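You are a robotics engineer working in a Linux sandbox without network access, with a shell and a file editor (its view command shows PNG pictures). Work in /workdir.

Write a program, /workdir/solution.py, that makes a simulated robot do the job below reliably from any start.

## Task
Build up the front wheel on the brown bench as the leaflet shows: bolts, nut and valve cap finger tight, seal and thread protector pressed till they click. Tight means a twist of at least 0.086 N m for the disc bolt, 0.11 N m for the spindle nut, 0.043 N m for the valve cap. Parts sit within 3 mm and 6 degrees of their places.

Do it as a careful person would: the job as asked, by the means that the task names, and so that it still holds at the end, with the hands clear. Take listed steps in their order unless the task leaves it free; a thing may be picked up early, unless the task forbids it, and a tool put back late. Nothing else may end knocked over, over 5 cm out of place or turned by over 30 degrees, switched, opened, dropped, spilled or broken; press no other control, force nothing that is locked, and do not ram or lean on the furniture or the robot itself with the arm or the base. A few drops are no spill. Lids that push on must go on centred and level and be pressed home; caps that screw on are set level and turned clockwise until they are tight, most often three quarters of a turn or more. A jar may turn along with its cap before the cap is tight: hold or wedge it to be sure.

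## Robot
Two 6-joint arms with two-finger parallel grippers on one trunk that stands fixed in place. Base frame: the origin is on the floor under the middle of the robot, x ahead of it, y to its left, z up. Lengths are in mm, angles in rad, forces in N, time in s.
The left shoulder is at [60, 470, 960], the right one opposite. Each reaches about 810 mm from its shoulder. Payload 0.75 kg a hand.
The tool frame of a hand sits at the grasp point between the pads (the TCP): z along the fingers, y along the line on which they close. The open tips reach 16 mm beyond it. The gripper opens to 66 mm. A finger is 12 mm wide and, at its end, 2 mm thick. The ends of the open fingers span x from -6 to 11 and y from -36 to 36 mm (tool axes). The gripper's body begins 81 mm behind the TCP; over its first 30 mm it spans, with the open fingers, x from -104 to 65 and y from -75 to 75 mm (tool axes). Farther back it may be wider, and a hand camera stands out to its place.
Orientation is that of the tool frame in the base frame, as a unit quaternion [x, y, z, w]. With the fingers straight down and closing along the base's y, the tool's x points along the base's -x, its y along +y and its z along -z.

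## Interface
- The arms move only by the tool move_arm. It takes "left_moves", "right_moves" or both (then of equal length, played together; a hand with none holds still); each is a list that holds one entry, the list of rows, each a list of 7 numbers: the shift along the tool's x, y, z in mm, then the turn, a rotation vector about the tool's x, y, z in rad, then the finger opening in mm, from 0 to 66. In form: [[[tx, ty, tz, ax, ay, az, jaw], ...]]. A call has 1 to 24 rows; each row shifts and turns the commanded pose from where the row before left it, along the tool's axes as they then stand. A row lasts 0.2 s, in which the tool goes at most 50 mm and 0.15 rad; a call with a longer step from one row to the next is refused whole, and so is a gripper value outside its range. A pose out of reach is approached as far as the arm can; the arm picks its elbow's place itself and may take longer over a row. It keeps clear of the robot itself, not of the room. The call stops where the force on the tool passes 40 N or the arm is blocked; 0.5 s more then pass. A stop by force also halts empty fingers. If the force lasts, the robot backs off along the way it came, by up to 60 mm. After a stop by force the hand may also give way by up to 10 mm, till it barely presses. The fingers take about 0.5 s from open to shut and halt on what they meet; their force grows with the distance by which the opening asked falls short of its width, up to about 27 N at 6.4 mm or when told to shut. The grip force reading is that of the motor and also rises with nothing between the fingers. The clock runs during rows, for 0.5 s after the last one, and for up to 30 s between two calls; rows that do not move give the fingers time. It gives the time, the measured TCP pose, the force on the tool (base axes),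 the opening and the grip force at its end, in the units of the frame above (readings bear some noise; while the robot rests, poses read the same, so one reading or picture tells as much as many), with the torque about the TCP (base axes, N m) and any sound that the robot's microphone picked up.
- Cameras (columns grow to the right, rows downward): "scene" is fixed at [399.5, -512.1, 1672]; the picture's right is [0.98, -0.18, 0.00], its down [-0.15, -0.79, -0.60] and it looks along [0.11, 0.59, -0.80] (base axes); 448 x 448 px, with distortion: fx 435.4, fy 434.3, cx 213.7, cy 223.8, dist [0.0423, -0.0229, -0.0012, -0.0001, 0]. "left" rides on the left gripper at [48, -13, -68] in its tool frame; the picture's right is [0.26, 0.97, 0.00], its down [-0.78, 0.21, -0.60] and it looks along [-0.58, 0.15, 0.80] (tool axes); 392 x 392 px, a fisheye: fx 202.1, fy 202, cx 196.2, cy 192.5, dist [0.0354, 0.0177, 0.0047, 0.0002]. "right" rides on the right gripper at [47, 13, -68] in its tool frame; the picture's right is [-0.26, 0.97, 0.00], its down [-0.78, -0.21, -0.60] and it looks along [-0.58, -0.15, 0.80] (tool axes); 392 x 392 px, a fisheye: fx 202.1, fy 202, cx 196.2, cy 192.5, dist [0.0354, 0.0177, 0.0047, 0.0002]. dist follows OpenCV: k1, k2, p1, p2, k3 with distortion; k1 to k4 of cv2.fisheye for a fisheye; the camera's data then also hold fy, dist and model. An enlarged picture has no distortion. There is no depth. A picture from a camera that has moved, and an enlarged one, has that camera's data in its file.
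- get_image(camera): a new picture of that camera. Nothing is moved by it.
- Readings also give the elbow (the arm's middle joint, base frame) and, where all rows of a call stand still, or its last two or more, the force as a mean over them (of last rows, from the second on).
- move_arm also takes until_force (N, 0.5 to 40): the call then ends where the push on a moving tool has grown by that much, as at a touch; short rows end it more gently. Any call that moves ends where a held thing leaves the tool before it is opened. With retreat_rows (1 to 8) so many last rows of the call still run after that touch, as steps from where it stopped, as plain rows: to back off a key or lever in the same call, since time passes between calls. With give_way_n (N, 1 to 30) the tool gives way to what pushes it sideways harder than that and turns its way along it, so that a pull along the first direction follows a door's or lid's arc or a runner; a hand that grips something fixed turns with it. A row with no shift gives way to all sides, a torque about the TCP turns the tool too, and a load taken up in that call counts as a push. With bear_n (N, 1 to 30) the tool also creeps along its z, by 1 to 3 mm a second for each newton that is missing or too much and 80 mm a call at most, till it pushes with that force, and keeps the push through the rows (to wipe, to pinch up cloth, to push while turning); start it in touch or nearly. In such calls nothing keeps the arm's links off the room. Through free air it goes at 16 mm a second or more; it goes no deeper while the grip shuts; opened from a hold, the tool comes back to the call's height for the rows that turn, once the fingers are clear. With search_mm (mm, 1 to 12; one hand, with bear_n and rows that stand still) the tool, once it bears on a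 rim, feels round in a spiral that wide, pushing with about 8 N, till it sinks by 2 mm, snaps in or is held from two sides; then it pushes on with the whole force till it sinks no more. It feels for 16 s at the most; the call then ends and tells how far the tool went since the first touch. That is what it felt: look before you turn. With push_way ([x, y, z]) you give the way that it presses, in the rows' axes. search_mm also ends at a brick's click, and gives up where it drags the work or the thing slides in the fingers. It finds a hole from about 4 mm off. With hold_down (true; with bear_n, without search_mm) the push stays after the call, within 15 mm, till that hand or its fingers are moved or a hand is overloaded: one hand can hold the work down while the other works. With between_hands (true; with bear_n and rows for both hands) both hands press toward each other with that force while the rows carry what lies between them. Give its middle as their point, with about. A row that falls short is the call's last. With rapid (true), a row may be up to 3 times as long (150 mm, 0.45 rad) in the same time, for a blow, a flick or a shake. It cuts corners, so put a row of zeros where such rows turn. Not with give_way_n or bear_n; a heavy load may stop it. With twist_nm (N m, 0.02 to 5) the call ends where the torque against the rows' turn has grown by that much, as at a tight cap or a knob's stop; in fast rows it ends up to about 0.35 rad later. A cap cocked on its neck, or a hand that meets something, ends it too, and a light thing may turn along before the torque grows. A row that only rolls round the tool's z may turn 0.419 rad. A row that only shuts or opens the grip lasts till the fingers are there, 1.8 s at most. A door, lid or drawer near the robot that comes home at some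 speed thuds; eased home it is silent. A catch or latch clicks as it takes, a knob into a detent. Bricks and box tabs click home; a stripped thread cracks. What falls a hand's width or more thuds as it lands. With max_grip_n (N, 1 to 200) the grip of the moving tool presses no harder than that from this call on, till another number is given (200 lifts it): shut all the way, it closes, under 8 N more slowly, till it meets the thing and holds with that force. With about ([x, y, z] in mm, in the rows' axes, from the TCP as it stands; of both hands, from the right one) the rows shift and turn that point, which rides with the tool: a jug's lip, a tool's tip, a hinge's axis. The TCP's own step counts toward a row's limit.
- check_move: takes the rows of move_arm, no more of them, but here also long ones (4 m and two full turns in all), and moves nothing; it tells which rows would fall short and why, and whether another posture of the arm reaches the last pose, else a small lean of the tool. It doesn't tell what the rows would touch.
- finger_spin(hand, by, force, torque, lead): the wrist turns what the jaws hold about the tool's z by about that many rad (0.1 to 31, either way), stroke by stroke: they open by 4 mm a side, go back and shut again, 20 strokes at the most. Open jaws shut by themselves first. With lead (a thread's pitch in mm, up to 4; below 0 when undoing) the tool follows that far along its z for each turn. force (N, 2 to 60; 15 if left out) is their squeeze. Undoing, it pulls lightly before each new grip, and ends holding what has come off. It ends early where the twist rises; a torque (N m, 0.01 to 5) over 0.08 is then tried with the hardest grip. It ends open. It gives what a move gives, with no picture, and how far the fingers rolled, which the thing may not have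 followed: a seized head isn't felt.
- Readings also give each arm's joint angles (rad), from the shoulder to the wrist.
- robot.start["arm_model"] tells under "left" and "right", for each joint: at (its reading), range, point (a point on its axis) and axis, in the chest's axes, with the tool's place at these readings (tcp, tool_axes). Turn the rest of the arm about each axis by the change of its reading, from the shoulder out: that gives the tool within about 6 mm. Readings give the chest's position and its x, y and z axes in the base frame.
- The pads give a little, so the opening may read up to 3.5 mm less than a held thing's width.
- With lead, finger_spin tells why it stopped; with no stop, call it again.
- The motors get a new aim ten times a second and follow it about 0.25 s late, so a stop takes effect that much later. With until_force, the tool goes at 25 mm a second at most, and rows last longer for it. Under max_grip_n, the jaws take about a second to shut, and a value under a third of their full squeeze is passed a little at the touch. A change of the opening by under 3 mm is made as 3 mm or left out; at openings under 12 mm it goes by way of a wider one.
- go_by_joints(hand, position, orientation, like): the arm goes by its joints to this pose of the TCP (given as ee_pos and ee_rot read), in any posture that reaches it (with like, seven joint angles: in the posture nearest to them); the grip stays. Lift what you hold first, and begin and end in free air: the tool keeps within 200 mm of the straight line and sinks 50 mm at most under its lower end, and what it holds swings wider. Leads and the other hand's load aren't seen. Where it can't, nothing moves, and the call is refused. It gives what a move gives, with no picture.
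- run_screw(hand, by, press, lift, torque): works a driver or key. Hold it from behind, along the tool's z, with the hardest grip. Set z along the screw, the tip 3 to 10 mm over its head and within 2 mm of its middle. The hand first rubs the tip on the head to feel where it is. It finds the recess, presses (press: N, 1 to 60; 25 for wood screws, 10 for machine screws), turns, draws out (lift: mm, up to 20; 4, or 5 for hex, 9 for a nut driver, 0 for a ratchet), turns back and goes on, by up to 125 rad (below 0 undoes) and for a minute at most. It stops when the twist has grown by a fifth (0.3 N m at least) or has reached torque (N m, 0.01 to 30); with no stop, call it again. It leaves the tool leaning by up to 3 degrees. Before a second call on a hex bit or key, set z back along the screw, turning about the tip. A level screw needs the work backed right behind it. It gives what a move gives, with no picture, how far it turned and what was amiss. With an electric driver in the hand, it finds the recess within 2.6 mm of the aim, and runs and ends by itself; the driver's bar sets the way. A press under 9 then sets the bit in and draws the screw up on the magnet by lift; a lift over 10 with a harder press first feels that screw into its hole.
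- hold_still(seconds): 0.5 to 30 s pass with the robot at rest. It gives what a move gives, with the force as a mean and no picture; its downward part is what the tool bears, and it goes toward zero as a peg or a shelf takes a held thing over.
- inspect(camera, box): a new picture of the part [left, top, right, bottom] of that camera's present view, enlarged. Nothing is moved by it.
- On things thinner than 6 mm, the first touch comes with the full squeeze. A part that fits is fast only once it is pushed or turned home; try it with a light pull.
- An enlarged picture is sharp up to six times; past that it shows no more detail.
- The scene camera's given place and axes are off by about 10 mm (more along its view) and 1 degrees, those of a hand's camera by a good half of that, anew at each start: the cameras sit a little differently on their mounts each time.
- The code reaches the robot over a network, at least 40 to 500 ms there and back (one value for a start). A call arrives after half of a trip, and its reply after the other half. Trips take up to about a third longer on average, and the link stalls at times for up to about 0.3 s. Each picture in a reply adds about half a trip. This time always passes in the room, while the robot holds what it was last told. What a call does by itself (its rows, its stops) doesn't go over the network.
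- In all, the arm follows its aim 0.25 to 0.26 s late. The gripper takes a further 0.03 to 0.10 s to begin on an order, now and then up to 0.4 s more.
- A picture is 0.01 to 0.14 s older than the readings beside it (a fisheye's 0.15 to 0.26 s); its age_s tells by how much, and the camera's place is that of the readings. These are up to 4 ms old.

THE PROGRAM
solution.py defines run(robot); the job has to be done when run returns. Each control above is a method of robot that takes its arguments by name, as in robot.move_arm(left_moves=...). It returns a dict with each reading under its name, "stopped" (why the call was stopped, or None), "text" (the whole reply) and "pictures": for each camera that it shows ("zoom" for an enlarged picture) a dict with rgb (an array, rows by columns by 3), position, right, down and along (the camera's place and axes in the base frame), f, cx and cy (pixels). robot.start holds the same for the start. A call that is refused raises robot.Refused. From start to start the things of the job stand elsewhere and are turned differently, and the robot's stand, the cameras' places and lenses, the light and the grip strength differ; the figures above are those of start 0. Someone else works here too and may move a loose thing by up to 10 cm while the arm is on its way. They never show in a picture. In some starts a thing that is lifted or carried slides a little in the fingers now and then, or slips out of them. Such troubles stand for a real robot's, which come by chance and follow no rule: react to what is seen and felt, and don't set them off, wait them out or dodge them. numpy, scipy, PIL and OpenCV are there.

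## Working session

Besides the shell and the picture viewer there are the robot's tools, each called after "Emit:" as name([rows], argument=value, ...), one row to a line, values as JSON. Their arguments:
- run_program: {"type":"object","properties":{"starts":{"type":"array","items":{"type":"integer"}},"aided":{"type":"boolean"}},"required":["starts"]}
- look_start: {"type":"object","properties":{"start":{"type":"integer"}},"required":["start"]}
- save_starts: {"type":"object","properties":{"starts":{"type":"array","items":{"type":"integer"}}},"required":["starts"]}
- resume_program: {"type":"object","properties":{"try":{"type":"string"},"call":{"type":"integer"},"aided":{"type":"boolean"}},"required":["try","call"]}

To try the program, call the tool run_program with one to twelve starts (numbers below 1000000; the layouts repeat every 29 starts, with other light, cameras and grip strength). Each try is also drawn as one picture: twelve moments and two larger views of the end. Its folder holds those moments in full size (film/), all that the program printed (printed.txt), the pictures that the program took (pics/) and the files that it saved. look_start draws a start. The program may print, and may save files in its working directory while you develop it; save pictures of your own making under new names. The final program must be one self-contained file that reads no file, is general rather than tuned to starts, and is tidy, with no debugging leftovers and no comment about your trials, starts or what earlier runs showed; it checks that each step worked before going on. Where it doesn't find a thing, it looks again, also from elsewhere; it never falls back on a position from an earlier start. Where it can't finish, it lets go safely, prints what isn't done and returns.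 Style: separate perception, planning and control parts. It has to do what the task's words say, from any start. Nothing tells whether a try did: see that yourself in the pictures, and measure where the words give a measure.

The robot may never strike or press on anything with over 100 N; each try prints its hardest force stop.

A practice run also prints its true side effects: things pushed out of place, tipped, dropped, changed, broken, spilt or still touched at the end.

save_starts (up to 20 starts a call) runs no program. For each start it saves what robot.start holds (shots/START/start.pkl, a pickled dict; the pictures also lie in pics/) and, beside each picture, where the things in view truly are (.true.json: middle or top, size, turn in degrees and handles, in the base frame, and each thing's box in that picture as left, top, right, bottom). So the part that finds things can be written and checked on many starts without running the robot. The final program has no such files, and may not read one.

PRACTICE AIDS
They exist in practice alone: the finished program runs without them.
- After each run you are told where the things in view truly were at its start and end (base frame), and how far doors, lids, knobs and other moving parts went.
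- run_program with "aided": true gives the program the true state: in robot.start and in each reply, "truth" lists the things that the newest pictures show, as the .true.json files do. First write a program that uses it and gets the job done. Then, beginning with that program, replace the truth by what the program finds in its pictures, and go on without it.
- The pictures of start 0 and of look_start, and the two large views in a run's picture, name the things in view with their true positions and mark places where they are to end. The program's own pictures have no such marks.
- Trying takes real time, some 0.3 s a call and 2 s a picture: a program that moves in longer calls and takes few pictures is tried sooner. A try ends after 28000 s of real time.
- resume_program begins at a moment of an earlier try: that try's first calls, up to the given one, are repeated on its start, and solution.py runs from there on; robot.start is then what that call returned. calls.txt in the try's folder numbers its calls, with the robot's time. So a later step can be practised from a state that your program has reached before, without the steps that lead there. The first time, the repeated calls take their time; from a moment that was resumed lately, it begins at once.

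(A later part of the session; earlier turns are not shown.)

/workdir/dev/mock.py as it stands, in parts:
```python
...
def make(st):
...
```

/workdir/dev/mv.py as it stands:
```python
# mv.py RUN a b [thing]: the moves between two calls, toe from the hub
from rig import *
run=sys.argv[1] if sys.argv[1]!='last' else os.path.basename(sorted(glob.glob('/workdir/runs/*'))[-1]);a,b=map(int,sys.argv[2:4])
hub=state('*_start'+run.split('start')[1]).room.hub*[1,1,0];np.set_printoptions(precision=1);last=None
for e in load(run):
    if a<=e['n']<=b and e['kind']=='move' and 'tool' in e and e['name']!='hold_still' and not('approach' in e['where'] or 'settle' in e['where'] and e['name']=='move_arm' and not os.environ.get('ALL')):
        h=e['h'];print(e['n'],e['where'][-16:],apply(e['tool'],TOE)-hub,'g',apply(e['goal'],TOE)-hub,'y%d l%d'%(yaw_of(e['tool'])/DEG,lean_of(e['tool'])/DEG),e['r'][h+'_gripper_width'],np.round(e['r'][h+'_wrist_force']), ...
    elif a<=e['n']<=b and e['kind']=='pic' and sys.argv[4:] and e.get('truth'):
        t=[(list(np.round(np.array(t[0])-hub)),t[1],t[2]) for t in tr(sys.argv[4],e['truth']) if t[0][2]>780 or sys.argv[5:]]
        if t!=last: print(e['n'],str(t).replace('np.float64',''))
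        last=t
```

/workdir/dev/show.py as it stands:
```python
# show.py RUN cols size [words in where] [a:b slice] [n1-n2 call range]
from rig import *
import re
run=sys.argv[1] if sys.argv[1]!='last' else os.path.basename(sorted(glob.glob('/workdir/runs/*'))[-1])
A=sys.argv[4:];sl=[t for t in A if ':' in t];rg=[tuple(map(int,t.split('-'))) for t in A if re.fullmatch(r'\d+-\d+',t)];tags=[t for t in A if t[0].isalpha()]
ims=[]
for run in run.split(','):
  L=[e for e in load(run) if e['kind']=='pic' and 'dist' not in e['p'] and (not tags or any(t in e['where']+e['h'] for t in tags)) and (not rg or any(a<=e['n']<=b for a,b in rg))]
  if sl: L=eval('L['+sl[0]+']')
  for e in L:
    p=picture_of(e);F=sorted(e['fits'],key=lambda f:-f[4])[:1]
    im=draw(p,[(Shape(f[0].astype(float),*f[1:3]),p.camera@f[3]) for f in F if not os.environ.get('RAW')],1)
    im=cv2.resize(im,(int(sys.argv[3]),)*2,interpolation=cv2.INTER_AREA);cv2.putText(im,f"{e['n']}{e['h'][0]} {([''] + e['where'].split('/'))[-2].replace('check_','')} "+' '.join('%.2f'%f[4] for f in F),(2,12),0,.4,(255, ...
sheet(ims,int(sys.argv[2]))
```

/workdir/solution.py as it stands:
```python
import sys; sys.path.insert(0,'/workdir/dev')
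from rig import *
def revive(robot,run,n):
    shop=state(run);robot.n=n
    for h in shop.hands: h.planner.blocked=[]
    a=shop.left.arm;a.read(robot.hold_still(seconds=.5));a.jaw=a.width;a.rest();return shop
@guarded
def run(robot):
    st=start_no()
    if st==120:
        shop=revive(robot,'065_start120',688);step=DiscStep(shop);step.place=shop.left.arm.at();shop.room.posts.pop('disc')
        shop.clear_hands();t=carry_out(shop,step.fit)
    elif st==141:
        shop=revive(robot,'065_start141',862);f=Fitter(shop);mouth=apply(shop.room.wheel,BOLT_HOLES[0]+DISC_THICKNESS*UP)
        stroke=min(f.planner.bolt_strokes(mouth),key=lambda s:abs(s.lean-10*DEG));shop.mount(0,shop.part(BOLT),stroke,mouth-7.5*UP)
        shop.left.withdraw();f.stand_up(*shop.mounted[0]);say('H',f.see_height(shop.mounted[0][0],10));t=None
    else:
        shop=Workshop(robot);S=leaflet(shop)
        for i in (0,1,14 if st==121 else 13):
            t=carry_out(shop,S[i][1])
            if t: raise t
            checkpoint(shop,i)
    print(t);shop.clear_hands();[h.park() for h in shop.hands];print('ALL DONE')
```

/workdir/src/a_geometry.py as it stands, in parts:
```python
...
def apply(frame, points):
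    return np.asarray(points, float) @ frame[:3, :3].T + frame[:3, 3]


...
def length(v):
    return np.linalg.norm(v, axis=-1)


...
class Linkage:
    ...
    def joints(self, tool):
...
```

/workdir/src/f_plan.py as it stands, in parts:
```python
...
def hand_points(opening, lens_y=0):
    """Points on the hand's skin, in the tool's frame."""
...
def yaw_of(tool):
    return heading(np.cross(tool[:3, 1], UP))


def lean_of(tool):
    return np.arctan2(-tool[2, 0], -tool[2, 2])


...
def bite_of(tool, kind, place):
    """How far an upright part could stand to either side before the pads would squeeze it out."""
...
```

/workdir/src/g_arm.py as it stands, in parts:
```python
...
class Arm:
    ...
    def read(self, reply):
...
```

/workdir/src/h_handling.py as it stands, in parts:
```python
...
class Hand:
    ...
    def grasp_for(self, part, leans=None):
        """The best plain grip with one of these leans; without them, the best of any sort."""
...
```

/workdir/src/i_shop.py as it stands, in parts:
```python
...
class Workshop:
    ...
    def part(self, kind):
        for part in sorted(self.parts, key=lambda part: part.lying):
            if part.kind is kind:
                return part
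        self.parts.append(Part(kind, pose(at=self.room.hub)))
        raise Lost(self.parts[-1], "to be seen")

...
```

```bash
cd /workdir/dev; cat ../runs/067_start141/said.txt | tr -s ' ' | cut -c1-140; python3 mv.py 067_start141 862 890; python3 show.py 067_start141 4 330
```

```text
[871 1449s] leaning [-0.44 -0.43 -0.16] [-0.64 0.01 0.77] 0.70 1.00
[877 1460s] stand 0.00 [1.19 0.49 4.43]
[879 1464s] wiggle 0.00 [-1.14 0.67 1.62]
[880 1467s] wiggle 0.00 [ 0.25 -1.58 2.66]
[881 1469s] wiggle 0.00 [0.89 0.06 2.8 ]
[886 1476s] height disc bolt 853.90 [ 1.14 -0.83 851.63] 18.09 0.94 1.00 []
[886 1476s] H -0.60
[894 1489s] end; cpu 1
864 revive/rest [ 24.9 -29.4 878.4] g [ 24.9 -29.  877. ] y-11 l10 3.4 [ 6. -4. -1.]  
865 hdraw/relax/move [ 26.1 -30.6 881.2] g [ 24.9 -29.4 878.4] y-11 l10 3.4 [15. -8.  0.]  
866 withdraw/grip [ 26.6 -30.1 881.3] g [ 24.9 -29.4 878.4] y-11 l10 12.5 [14. -8.  1.]  
867 withdraw/rise [ 25.6 -29.1 939.1] g [ 24.9 -29.4 931.1] y-11 l11 12.5 [-16.   9.  -6.]  
868 withdraw/grip [ 25.5 -29.3 942.5] g [ 24.9 -29.4 931.1] y-11 l11 66.1 [-16.   8.  -4.]  
869 pr>/views/travel [  5.4 -16.2 952.1] g [  5.2 -16.  953.1] y-26 l24 66.1 [ 1. -2.  5.]  
872 stand_up/travel [ 12.  -24.3 916. ] g [ 11.9 -24.3 915. ] y-44 l10 23.6 [-20.  11.  -4.]  
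875 stand_up/settle [ 12.7 -24.1 892.2] g [ 11.9 -24.3 890.9] y-44 l10 23.6 [-18.  10.  -2.]  
876 stand_up/move [ 11.4 -25.  876.9] g [ 11.9 -24.3 876.9] y-44 l10 23.6 [ 3. -2.  5.]  
877 stand_up/grip [ 13.2 -23.8 881.2] g [ 11.9 -24.3 876.9] y-44 l10 0.0 [-3.  1.  7.]  
878 stand_up/move [ 24.6 -24.7 883. ] g [ 24.8 -24.  880.8] y-44 l10 0.0 [-21.  10.  -2.]  
879 stand_up/wiggle [ 23.6 -23.3 882.4] g [ 24.8 -24.  880.8] y-44 l9 0.0 [ 22. -11.   1.]  
880 stand_up/wiggle [ 25.1 -25.6 883.4] g [ 24.8 -24.  880.8] y-44 l10 0.0 [ 25. -12.  -0.]  
881 stand_up/wiggle [ 25.7 -23.9 883.6] g [ 24.8 -24.  880.8] y-44 l9 0.0 [-1.  0. -6.]  
882 stand_up/grip [ 25.8 -23.7 883.7] g [ 24.8 -24.  880.8] y-44 l10 23.9 [15. -7. -4.]  
883 stand_up/rise [ 25.2 -23.6 911.6] g [ 24.8 -24.  911.1] y-44 l9 23.9 [ 1. -0. -7.]  
884 ght/views/travel [  5.3 -16.  953.9] g [  5.2 -16.  953.1] y-26 l25 65.7 [18. -9.  2.]  
887 hdraw/relax/move [  5.2 -15.8 952.8] g [  5.2 -15.8 952.8] y-26 l25 65.7 [14. -8.  1.]  
888 ds/withdraw/grip [  5.2 -15.8 952.8] g [  5.2 -15.8 952.8] y-26 l25 65.7 [15. -7. -0.]  
889 ds/withdraw/grip [  5.2 -15.8 952.8] g [  5.2 -15.8 952.8] y-26 l25 65.7 [15. -8.  1.]  
890 hdraw/relax/move [-201.5 -707.5  999.7] g [-199.  -708.2  999.8] y0 l9 46.0 [ 6.  1. -0.]  
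```

View /tmp/m.png

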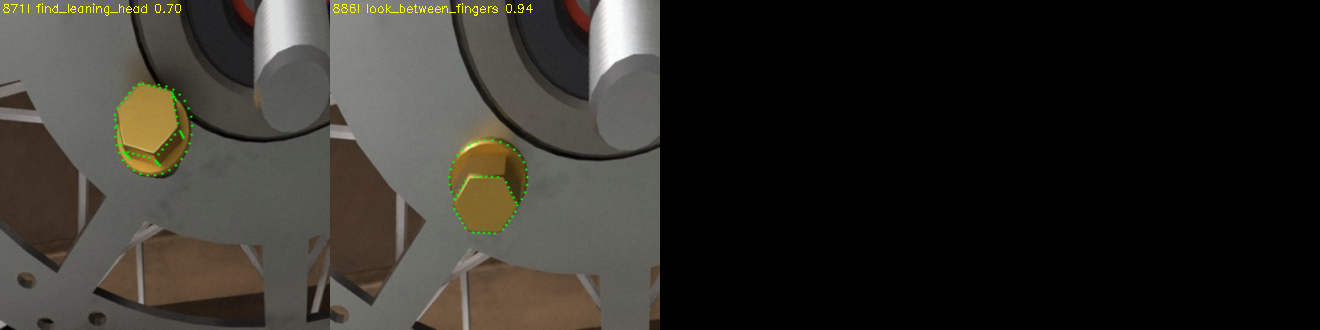

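```bash
cd /workdir/runs; ls -l --time-style=full-iso 066_start120 067_start141 | awk '{print $7,$9}' | cut -c1-8,19-; uptime; ps aux --sort=-%cpu | head -4 | cut -c1-150
```

```text
 
 
00:00:00 calls.txt
12:28:06 film
00:00:00 film.png
12:27:26 log.pkl
12:27:14 pics
12:27:26 printed.txt
12:27:26 said.txt
11:55:01 solution.py
 
 
 
00:00:00 calls.txt
13:15:35 film
00:00:00 film.png
13:14:46 log.pkl
13:14:33 pics
13:14:46 printed.txt
13:14:46 said.txt
12:34:07 solution.py
 13:16:48 up 16:55,  0 users,  load average: 0.37, 0.13, 0.05
USER       PID %CPU %MEM    VSZ   RSS TTY      STAT START   TIME COMMAND
root         1  0.6  0.3  67088 14544 ?        S<Ll Jan03   6:38 /process_api --firecracker-init --addr 0.0.0.0:2024 --max-ws-buffer-size 32768 --bloc
root      9714  0.3  0.0      0     0 ?        I    13:15   0:00 [kworker/0:0-cgroup_pidlist_destroy]
```

```bash
cd /workdir/runs; for r in 05[6-9]* 06[0135]*; do echo "$r $(date -r $r/solution.py +%d.%H:%M) $(date -r $r/printed.txt +%H:%M) $(tail -1 $r/calls.txt | cut -d' ' -f1-2)"; done | awk '{printf "%s | ", $0; if(NR%3==0) print ""}' | sed 's/_start/:/g'
```

```text
056:0 03.10:28 10:43 575 818.9 | 056:11 03.10:28 10:43 589 732.6 | 056:15 03.10:28 10:38 398 452.5 | 
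056:6 03.10:28 11:35 2005 3065.3 | 057:6 03.11:41 12:51 2168 3393.4 | 058:6 03.13:12 13:40 2471 3925.7 | 
059:11 03.13:56 14:39 1772 2405.3 | 060:1 03.16:04 16:52 940 1288.4 | 060:11 03.16:05 16:46 890 1090.1 | 
060:13 03.16:03 16:43 832 1046.4 | 060:15 03.16:05 17:58 1324 1988.2 | 060:17 03.16:03 18:48 2137 3048.8 | 
060:2 03.16:04 16:51 930 1168.4 | 060:21 03.16:03 18:31 2004 3090.6 | 060:26 03.16:04 17:21 1194 1843.5 | 
060:29 03.16:04 17:02 1321 1761.2 | 060:3 03.16:04 16:22 405 475.7 | 060:5 03.16:03 17:19 1506 2318.2 | 
060:9 03.16:04 19:05 2216 3709.0 | 061:10 03.20:53 21:05 419 480.3 | 061:12 03.20:53 21:13 658 871.1 | 
061:13 03.20:54 21:17 637 901.4 | 061:14 03.20:54 21:08 465 635.7 | 061:16 03.20:53 21:07 376 600.6 | 
061:17 03.20:54 21:02 309 334.9 | 061:18 03.20:53 21:07 483 617.5 | 061:20 03.20:53 21:10 522 745.1 | 
061:23 03.20:53 21:20 827 1173.5 | 061:25 03.20:53 21:08 544 637.3 | 061:4 03.20:53 21:08 465 658.8 | 
061:7 03.20:54 21:11 545 765.9 | 063:58 04.03:01 03:17 395 590.5 | 063:59 04.03:01 03:27 510 757.8 | 
063:60 04.03:02 03:15 275 496.4 | 063:61 04.03:02 03:14 261 379.6 | 063:62 04.03:01 03:11 241 351.4 | 
063:66 04.03:01 03:21 361 613.0 | 063:67 04.03:02 03:05 79 125.2 | 063:68 04.03:01 03:16 371 468.5 | 
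063:71 04.03:02 03:11 227 318.9 | 063:74 04.03:01 03:16 296 416.0 | 063:75 04.03:01 03:18 395 642.2 | 
063:79 04.03:01 03:25 437 674.9 | 065:116 04.07:33 11:38 3128 5405.9 | 065:117 04.07:33 10:09 2410 4138.9 | 
065:118 04.07:33 10:24 2128 3482.3 | 065:120 04.07:33 08:08 878 1347.2 | 065:121 04.07:33 10:21 2144 3496.0 | 
065:123 04.07:33 09:50 2294 3714.6 | 065:124 04.07:33 10:12 2614 4244.2 | 065:126 04.07:33 10:43 2654 4024.2 | 
065:127 04.07:33 10:42 2360 3945.5 | 065:141 04.07:33 09:41 2843 5400.8 | 065:142 04.07:33 09:53 2194 3539.4 | 
065:144 04.07:33 10:40 2149 3835.2 | 
```

```bash
cd /workdir/dev
python3 - <<'EOF'
from mock import *
import re
np.set_printoptions(precision=2,suppress=True)
H={}
for f in glob.glob('/workdir/runs/06[245]*/said.txt'):
    for k,z,s in re.findall(r'\] in [^\n]*\n[^\n]*stroke[^\n]*\n[^\n]*height \w+ (\w+) ([\d.]+) \[.*?\] \S+ (\S+)',open(f).read()): H.setdefault(k,[]).append((float(z),float(s)))
for k,v in H.items(): v=np.array(v);print(k,len(v),np.sort(v[:,0])[[0,1,2,-3,-2,-1]],np.sort(v[:,1])[:6])
w=make(27);p=w.part(NUT);print(w.room.hub,p.place-w.room.hub,[(q.kind.name,(q.place-w.room.hub)[:2]) for q in w.parts if length(q.place-p.place)<130])
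for h in w.hands:
    g=h.grasp_for(p)
    if g.tool is None: continue
    hp=hand_points(round(g.opening),h.planner.lens_y);G=w.room.gap(apply(g.tool,hp),('bench',p));i=np.argsort(G)[:4]
    print(h.arm.side,g.merit,yaw_of(g.tool)/DEG,lean_of(g.tool)/DEG,h.planner.linkage.joints(g.tool),bite_of(g.tool,NUT,p.place),G[i],hp[i],apply(g.tool,hp[i])-w.room.hub*[1,1,0])
EOF
```

```text
bolt 119 [859.86 860.5  860.82 862.49 862.52 862.77] [0.25 0.83 0.83 0.83 0.83 0.87]
nut 29 [893.31 893.44 893.47 894.53 894.76 896.  ] [0.56 0.59 0.67 0.71 0.74 0.75]
cap 24 [870.5  870.85 870.86 871.58 871.6  871.8 ] [0.86 0.89 0.89 0.89 0.92 0.92]
[705. 230. 865.] [-205. -110. -125.] [('spindle nut', array([-205., -110.])), ('valve cap', array([-291., -137.]))]
left -14.48828593481046 28.94217481856268 57.25638560362967 [-0.99  1.04  1.22  1.15  1.16 -2.16] 5.168439920228221 [-15.8  -15.25 -14.29 -14.21] [[-24.8  -20.7  -40.  ]
 [-24.8   20.7  -40.  ]
 [-28.   -21.5  -48.  ]
 [-24.8  -40.37 -40.  ]] [[-219.52 -141.35  803.13]
 [-239.55 -105.13  802.9 ]
 [-223.53 -144.44  810.15]
 [-210.   -158.56  803.24]]
right -62.73628224610431 50.05945728842586 57.239744557893424 [ 0.87  1.16  0.97  1.66  0.2  -1.35] -18.1 [-18.39 -18.39 -17.07 -17.03] [[-21.65  19.89 -32.  ]
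 [-28.   -21.5  -48.  ]
 [-18.88  18.99 -24.  ]
 [-18.88  34.64 -24.  ]] [[-225.01 -131.01  806.66]
 [-197.98 -166.7   804.43]
 [-222.89 -125.96  800.14]
 [-234.05 -116.62  805.9 ]]
```

```bash
cd /workdir/dev; python3 - <<'EOF'
import re,glob,numpy as np
np.set_printoptions(precision=1,suppress=True)
for f in sorted(glob.glob('/workdir/runs/06[2456]*/said.txt')):
    S=open(f).read();M=[np.array(m.split(),float) for m in re.findall(r'\] disc \[(.*?)\]',S)]
    M=[m[[0,1,5]]*[1,1,.7] for m in M if abs(m[2])<1]
    if M: print(f.split('/')[-2][9:],*M,'tries',len(re.findall(r'\] try ',S[S.find('cp 5'):S.find('cp 9')])))
EOF
```

```text
30 [ 0.  -1.1  0.2] [ 0.8 -0.7 -0.1] [ 0.8 -0.7 -0.1] [ 0.9 -0.7  0. ] tries 15
32 [ 0.5 -0.6  0.1] [ 0.7 -0.8  0. ] [ 0.5 -0.7 -0. ] tries 8
37 [ 0.7 -0.5 -0.3] [ 0.8 -0.5 -0.4] [ 0.6 -0.3 -0.2] tries 6
39 [0.7 0.4 0.2] [ 0.8 -0.5 -0.2] [ 0.4 -0.2 -0.1] tries 4
40 [-0.6 -0.6  0.6] [ 1.  -0.6 -0.3] [-1.   0.1  0.1] tries 5
44 [0.1 0.5 0.1] tries 4
45 [-0.5 -0.9 -0. ] [ 0.2 -0.6 -0.4] [ 0.7 -0.8 -0.6] [-0.3  0.3 -0. ] tries 4
50 [ 0.8 -0.   0.4] [0.6 0.  0.3] tries 4
54 [ 0.6 -0.7 -0.6] [ 0.7 -0.6 -0.6] [-0.2  0.8  0.1] tries 5
55 [ 0.7  0.6 -0.6] [ 0.8  0.5 -0.6] [ 0.8  0.1 -0.8] [ 0.3  0.1 -0.2] tries 6
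104 [ 0.1  1.  -0.2] [0.9 0.  0.5] [-0.2  0.3  0. ] tries 4
106 [-0.6 -0.9  0.7] [-0.4 -0.7  0.3] [ 0.9 -0.4  0.1] tries 5
108 [0.8 0.2 0.5] [ 1.  -0.1  0.8] [-0.6 -0.9  0.1] [ 1.  -0.4  0.1] tries 8
109 [ 0.3 -1.   0. ] [ 0.2 -0.9  0.4] [ 0.8 -0.8  0. ] [ 0.8 -0.8  0. ] tries 5
111 [-0.7 -0.6  0.7] [ 0.3 -0.7  0.4] [ 0.5 -0.4  0.7] [-0.5  0.7 -0. ] tries 4
115 [ 0.2 -0.7  1.1] [-0.7  0.7  0.1] [ 0.7 -0.5  0.5] [0.4 0.4 0.4] tries 5
87 [ 0.1 -0.7 -0.4] [ 1.1 -0.8 -0.4] [-0.9  0.5 -0.1] [ 0.2 -0.6 -0.1] tries 0
90 [-0.5 -0.2  0.2] tries 5
93 [ 0.5 -0.7 -0.1] [ 0.5 -0.8  0.1] [ 0.7 -0.8  0. ] tries 7
96 [0.4 0.9 0. ] [0.5 0.6 0.2] tries 6
97 [-0.5 -0.9  0.6] [ 0.1 -0.5 -0. ] tries 0
99 [0.1 0.4 0.4] tries 8
116 [ 0.2 -0.9 -0.1] [-0.3 -0.4 -0.1] tries 6
117 [ 0.4  1.1 -0. ] [ 1.  -0.1 -0.4] [ 0.9 -0.1 -0.2] [ 0.8 -0.4 -0.1] tries 5
118 [ 0.5  0.8 -0.3] [ 0.9 -0.1 -0.2] [ 0.4 -0.  -0.2] tries 4
121 [-0.6 -0.8  0.9] [ 0.9 -0.2  0.6] [0.4 0.1 0.3] tries 5
123 [ 0.5 -0.7  0.5] [ 0.7 -0.2  0. ] tries 8
124 [ 0.3 -1.  -0. ] [ 0.3 -0.9 -0.1] [ 0.5 -0.7 -0.3] [ 0.7 -0.3 -0.3] tries 6
126 [-1.  -0.6  0.2] [-0.1 -0.6 -0.3] tries 6
127 [-0.7  0.1 -0.8] [ 0.5 -0.9 -0.2] [ 0.1 -0.7 -0. ] tries 7
141 [ 0.7 -0.7 -0.2] [ 0.8 -0.7 -0.1] [ 0.6 -0.6 -0.1] tries 1
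142 [ 0.4 -0.9 -0.3] [ 0.8 -0.8 -0.4] [ 0.2 -0.4 -0. ] tries 7
144 [ 0.2 -0.8  1. ] [0.2 0.5 0.4] tries 4
120 [-0.1 -0.9  0.3] [ 0.3 -0.5  0.8] [-0.6 -0.   0.2] tries 0
```

```bash
cd /workdir; wc -l src/*; cat dev/ed.py; cat dev/build.py
```

```text
   179 src/a_geometry.py
    21 src/b_parts.py
   315 src/c_vision.py
   149 src/c_wshapes.py
   114 src/d_calib.py
   368 src/e_sight.py
   651 src/f_plan.py
   233 src/g_arm.py
   203 src/h_handling.py
   292 src/i_shop.py
   484 src/j_steps.py
    53 src/k_main.py
  3062 total
import re
def sub(f,a,b,n=1):
    f='/workdir/src/'+f if '/' not in f else f
    s=open(f).read(); assert a in s,(f,a); open(f,'w').write(s.replace(a,b,n))
def put(f,text,after=None,cls=None):
    """replaces (or inserts after `after`) the def/class that text starts with; text='name' deletes"""
    f='/workdir/src/'+f;s=open(f).read();text=text.strip('\n')
    m=re.match(r'( *)(?:def|class) (\w+)',text);name=m.group(2) if m else text
    o=s.index('class '+cls) if cls else 0
    def span(name):
        m=re.compile(r'^( *)(?:def|class) '+name+r'\b',re.M).search(s,o)
        if not m: return None
        e=re.compile(r'\n+(?= {0,%d}[^ \n)])|\n*\Z'%len(m.group(1))).search(s,m.end());return m.start(),e.start(),e.end()
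    sp=span(name)
    if not m: s=s[:sp[0]].rstrip('\n')+s[sp[1]:]
    elif sp: s=s[:sp[0]]+text+s[sp[1]:]
    else: sp=span(after);s=s[:sp[1]]+('\n\n' if m.group(1) else '\n\n\n')+text+s[sp[1]:]
    open(f,'w').write(s)
import glob,ast,re,sys
text=''
for f in sorted(glob.glob('/workdir/src/*.py')):
    text+=''.join(l for l in open(f).read().rstrip('\n').splitlines(True) if 'say(' not in l).rstrip('\n')+'\n\n\n'
text=text.rstrip('\n')+'\n'
tree=ast.parse(text)
names=[n.id for n in ast.walk(tree) if isinstance(n,ast.Name) and isinstance(n.ctx,ast.Load)]+[n.attr for n in ast.walk(tree) if isinstance(n,ast.Attribute) and isinstance(n.ctx,ast.Load)]
for n in ast.walk(tree):
    if isinstance(n,(ast.FunctionDef,ast.ClassDef)) and n.name not in names and not n.name.startswith('__') and n.name!='run': print('unused def',n.name)
    if isinstance(n,ast.Attribute) and isinstance(n.ctx,ast.Store) and n.attr not in names: print('unused attr',n.attr)
    if isinstance(n,ast.alias) and (n.asname or n.name) not in names: print('unused import',n.name)
    if isinstance(n,(ast.FunctionDef,ast.Module)):
        own=[x.id for x in ast.walk(n) if isinstance(x,ast.Name) and isinstance(x.ctx,ast.Load)]
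        for x in ast.walk(n):
            v=x.id if isinstance(x,ast.Name) and isinstance(x.ctx,ast.Store) else x.arg if isinstance(x,ast.arg) else None
            if v and v not in own and v not in('_','self') and (isinstance(n,ast.FunctionDef) or v not in names): print('unused',getattr(n,'name',''),v)
import builtins
stored={x.id for x in ast.walk(tree) if isinstance(x,ast.Name) and isinstance(x.ctx,ast.Store)}|{x.arg for x in ast.walk(tree) if isinstance(x,ast.arg)}|{x.name for x in ast.walk(tree) if isinstance(x,(ast.FunctionDef,ast.ClassDef,ast.ExceptHandler))}|{x.asname or x.name for x in ast.walk(tree) if isinstance(x,ast.alias)}
print('undefined',{x.id for x in ast.walk(tree) if isinstance(x,ast.Name)}-stored-set(dir(builtins)))
print('long',[i+1 for i,l in enumerate(text.splitlines()) if len(l)>104],'lines',text.count('\n'))
open(sys.argv[1] if sys.argv[1:] else '/tmp/built.py','w').write(text)
```

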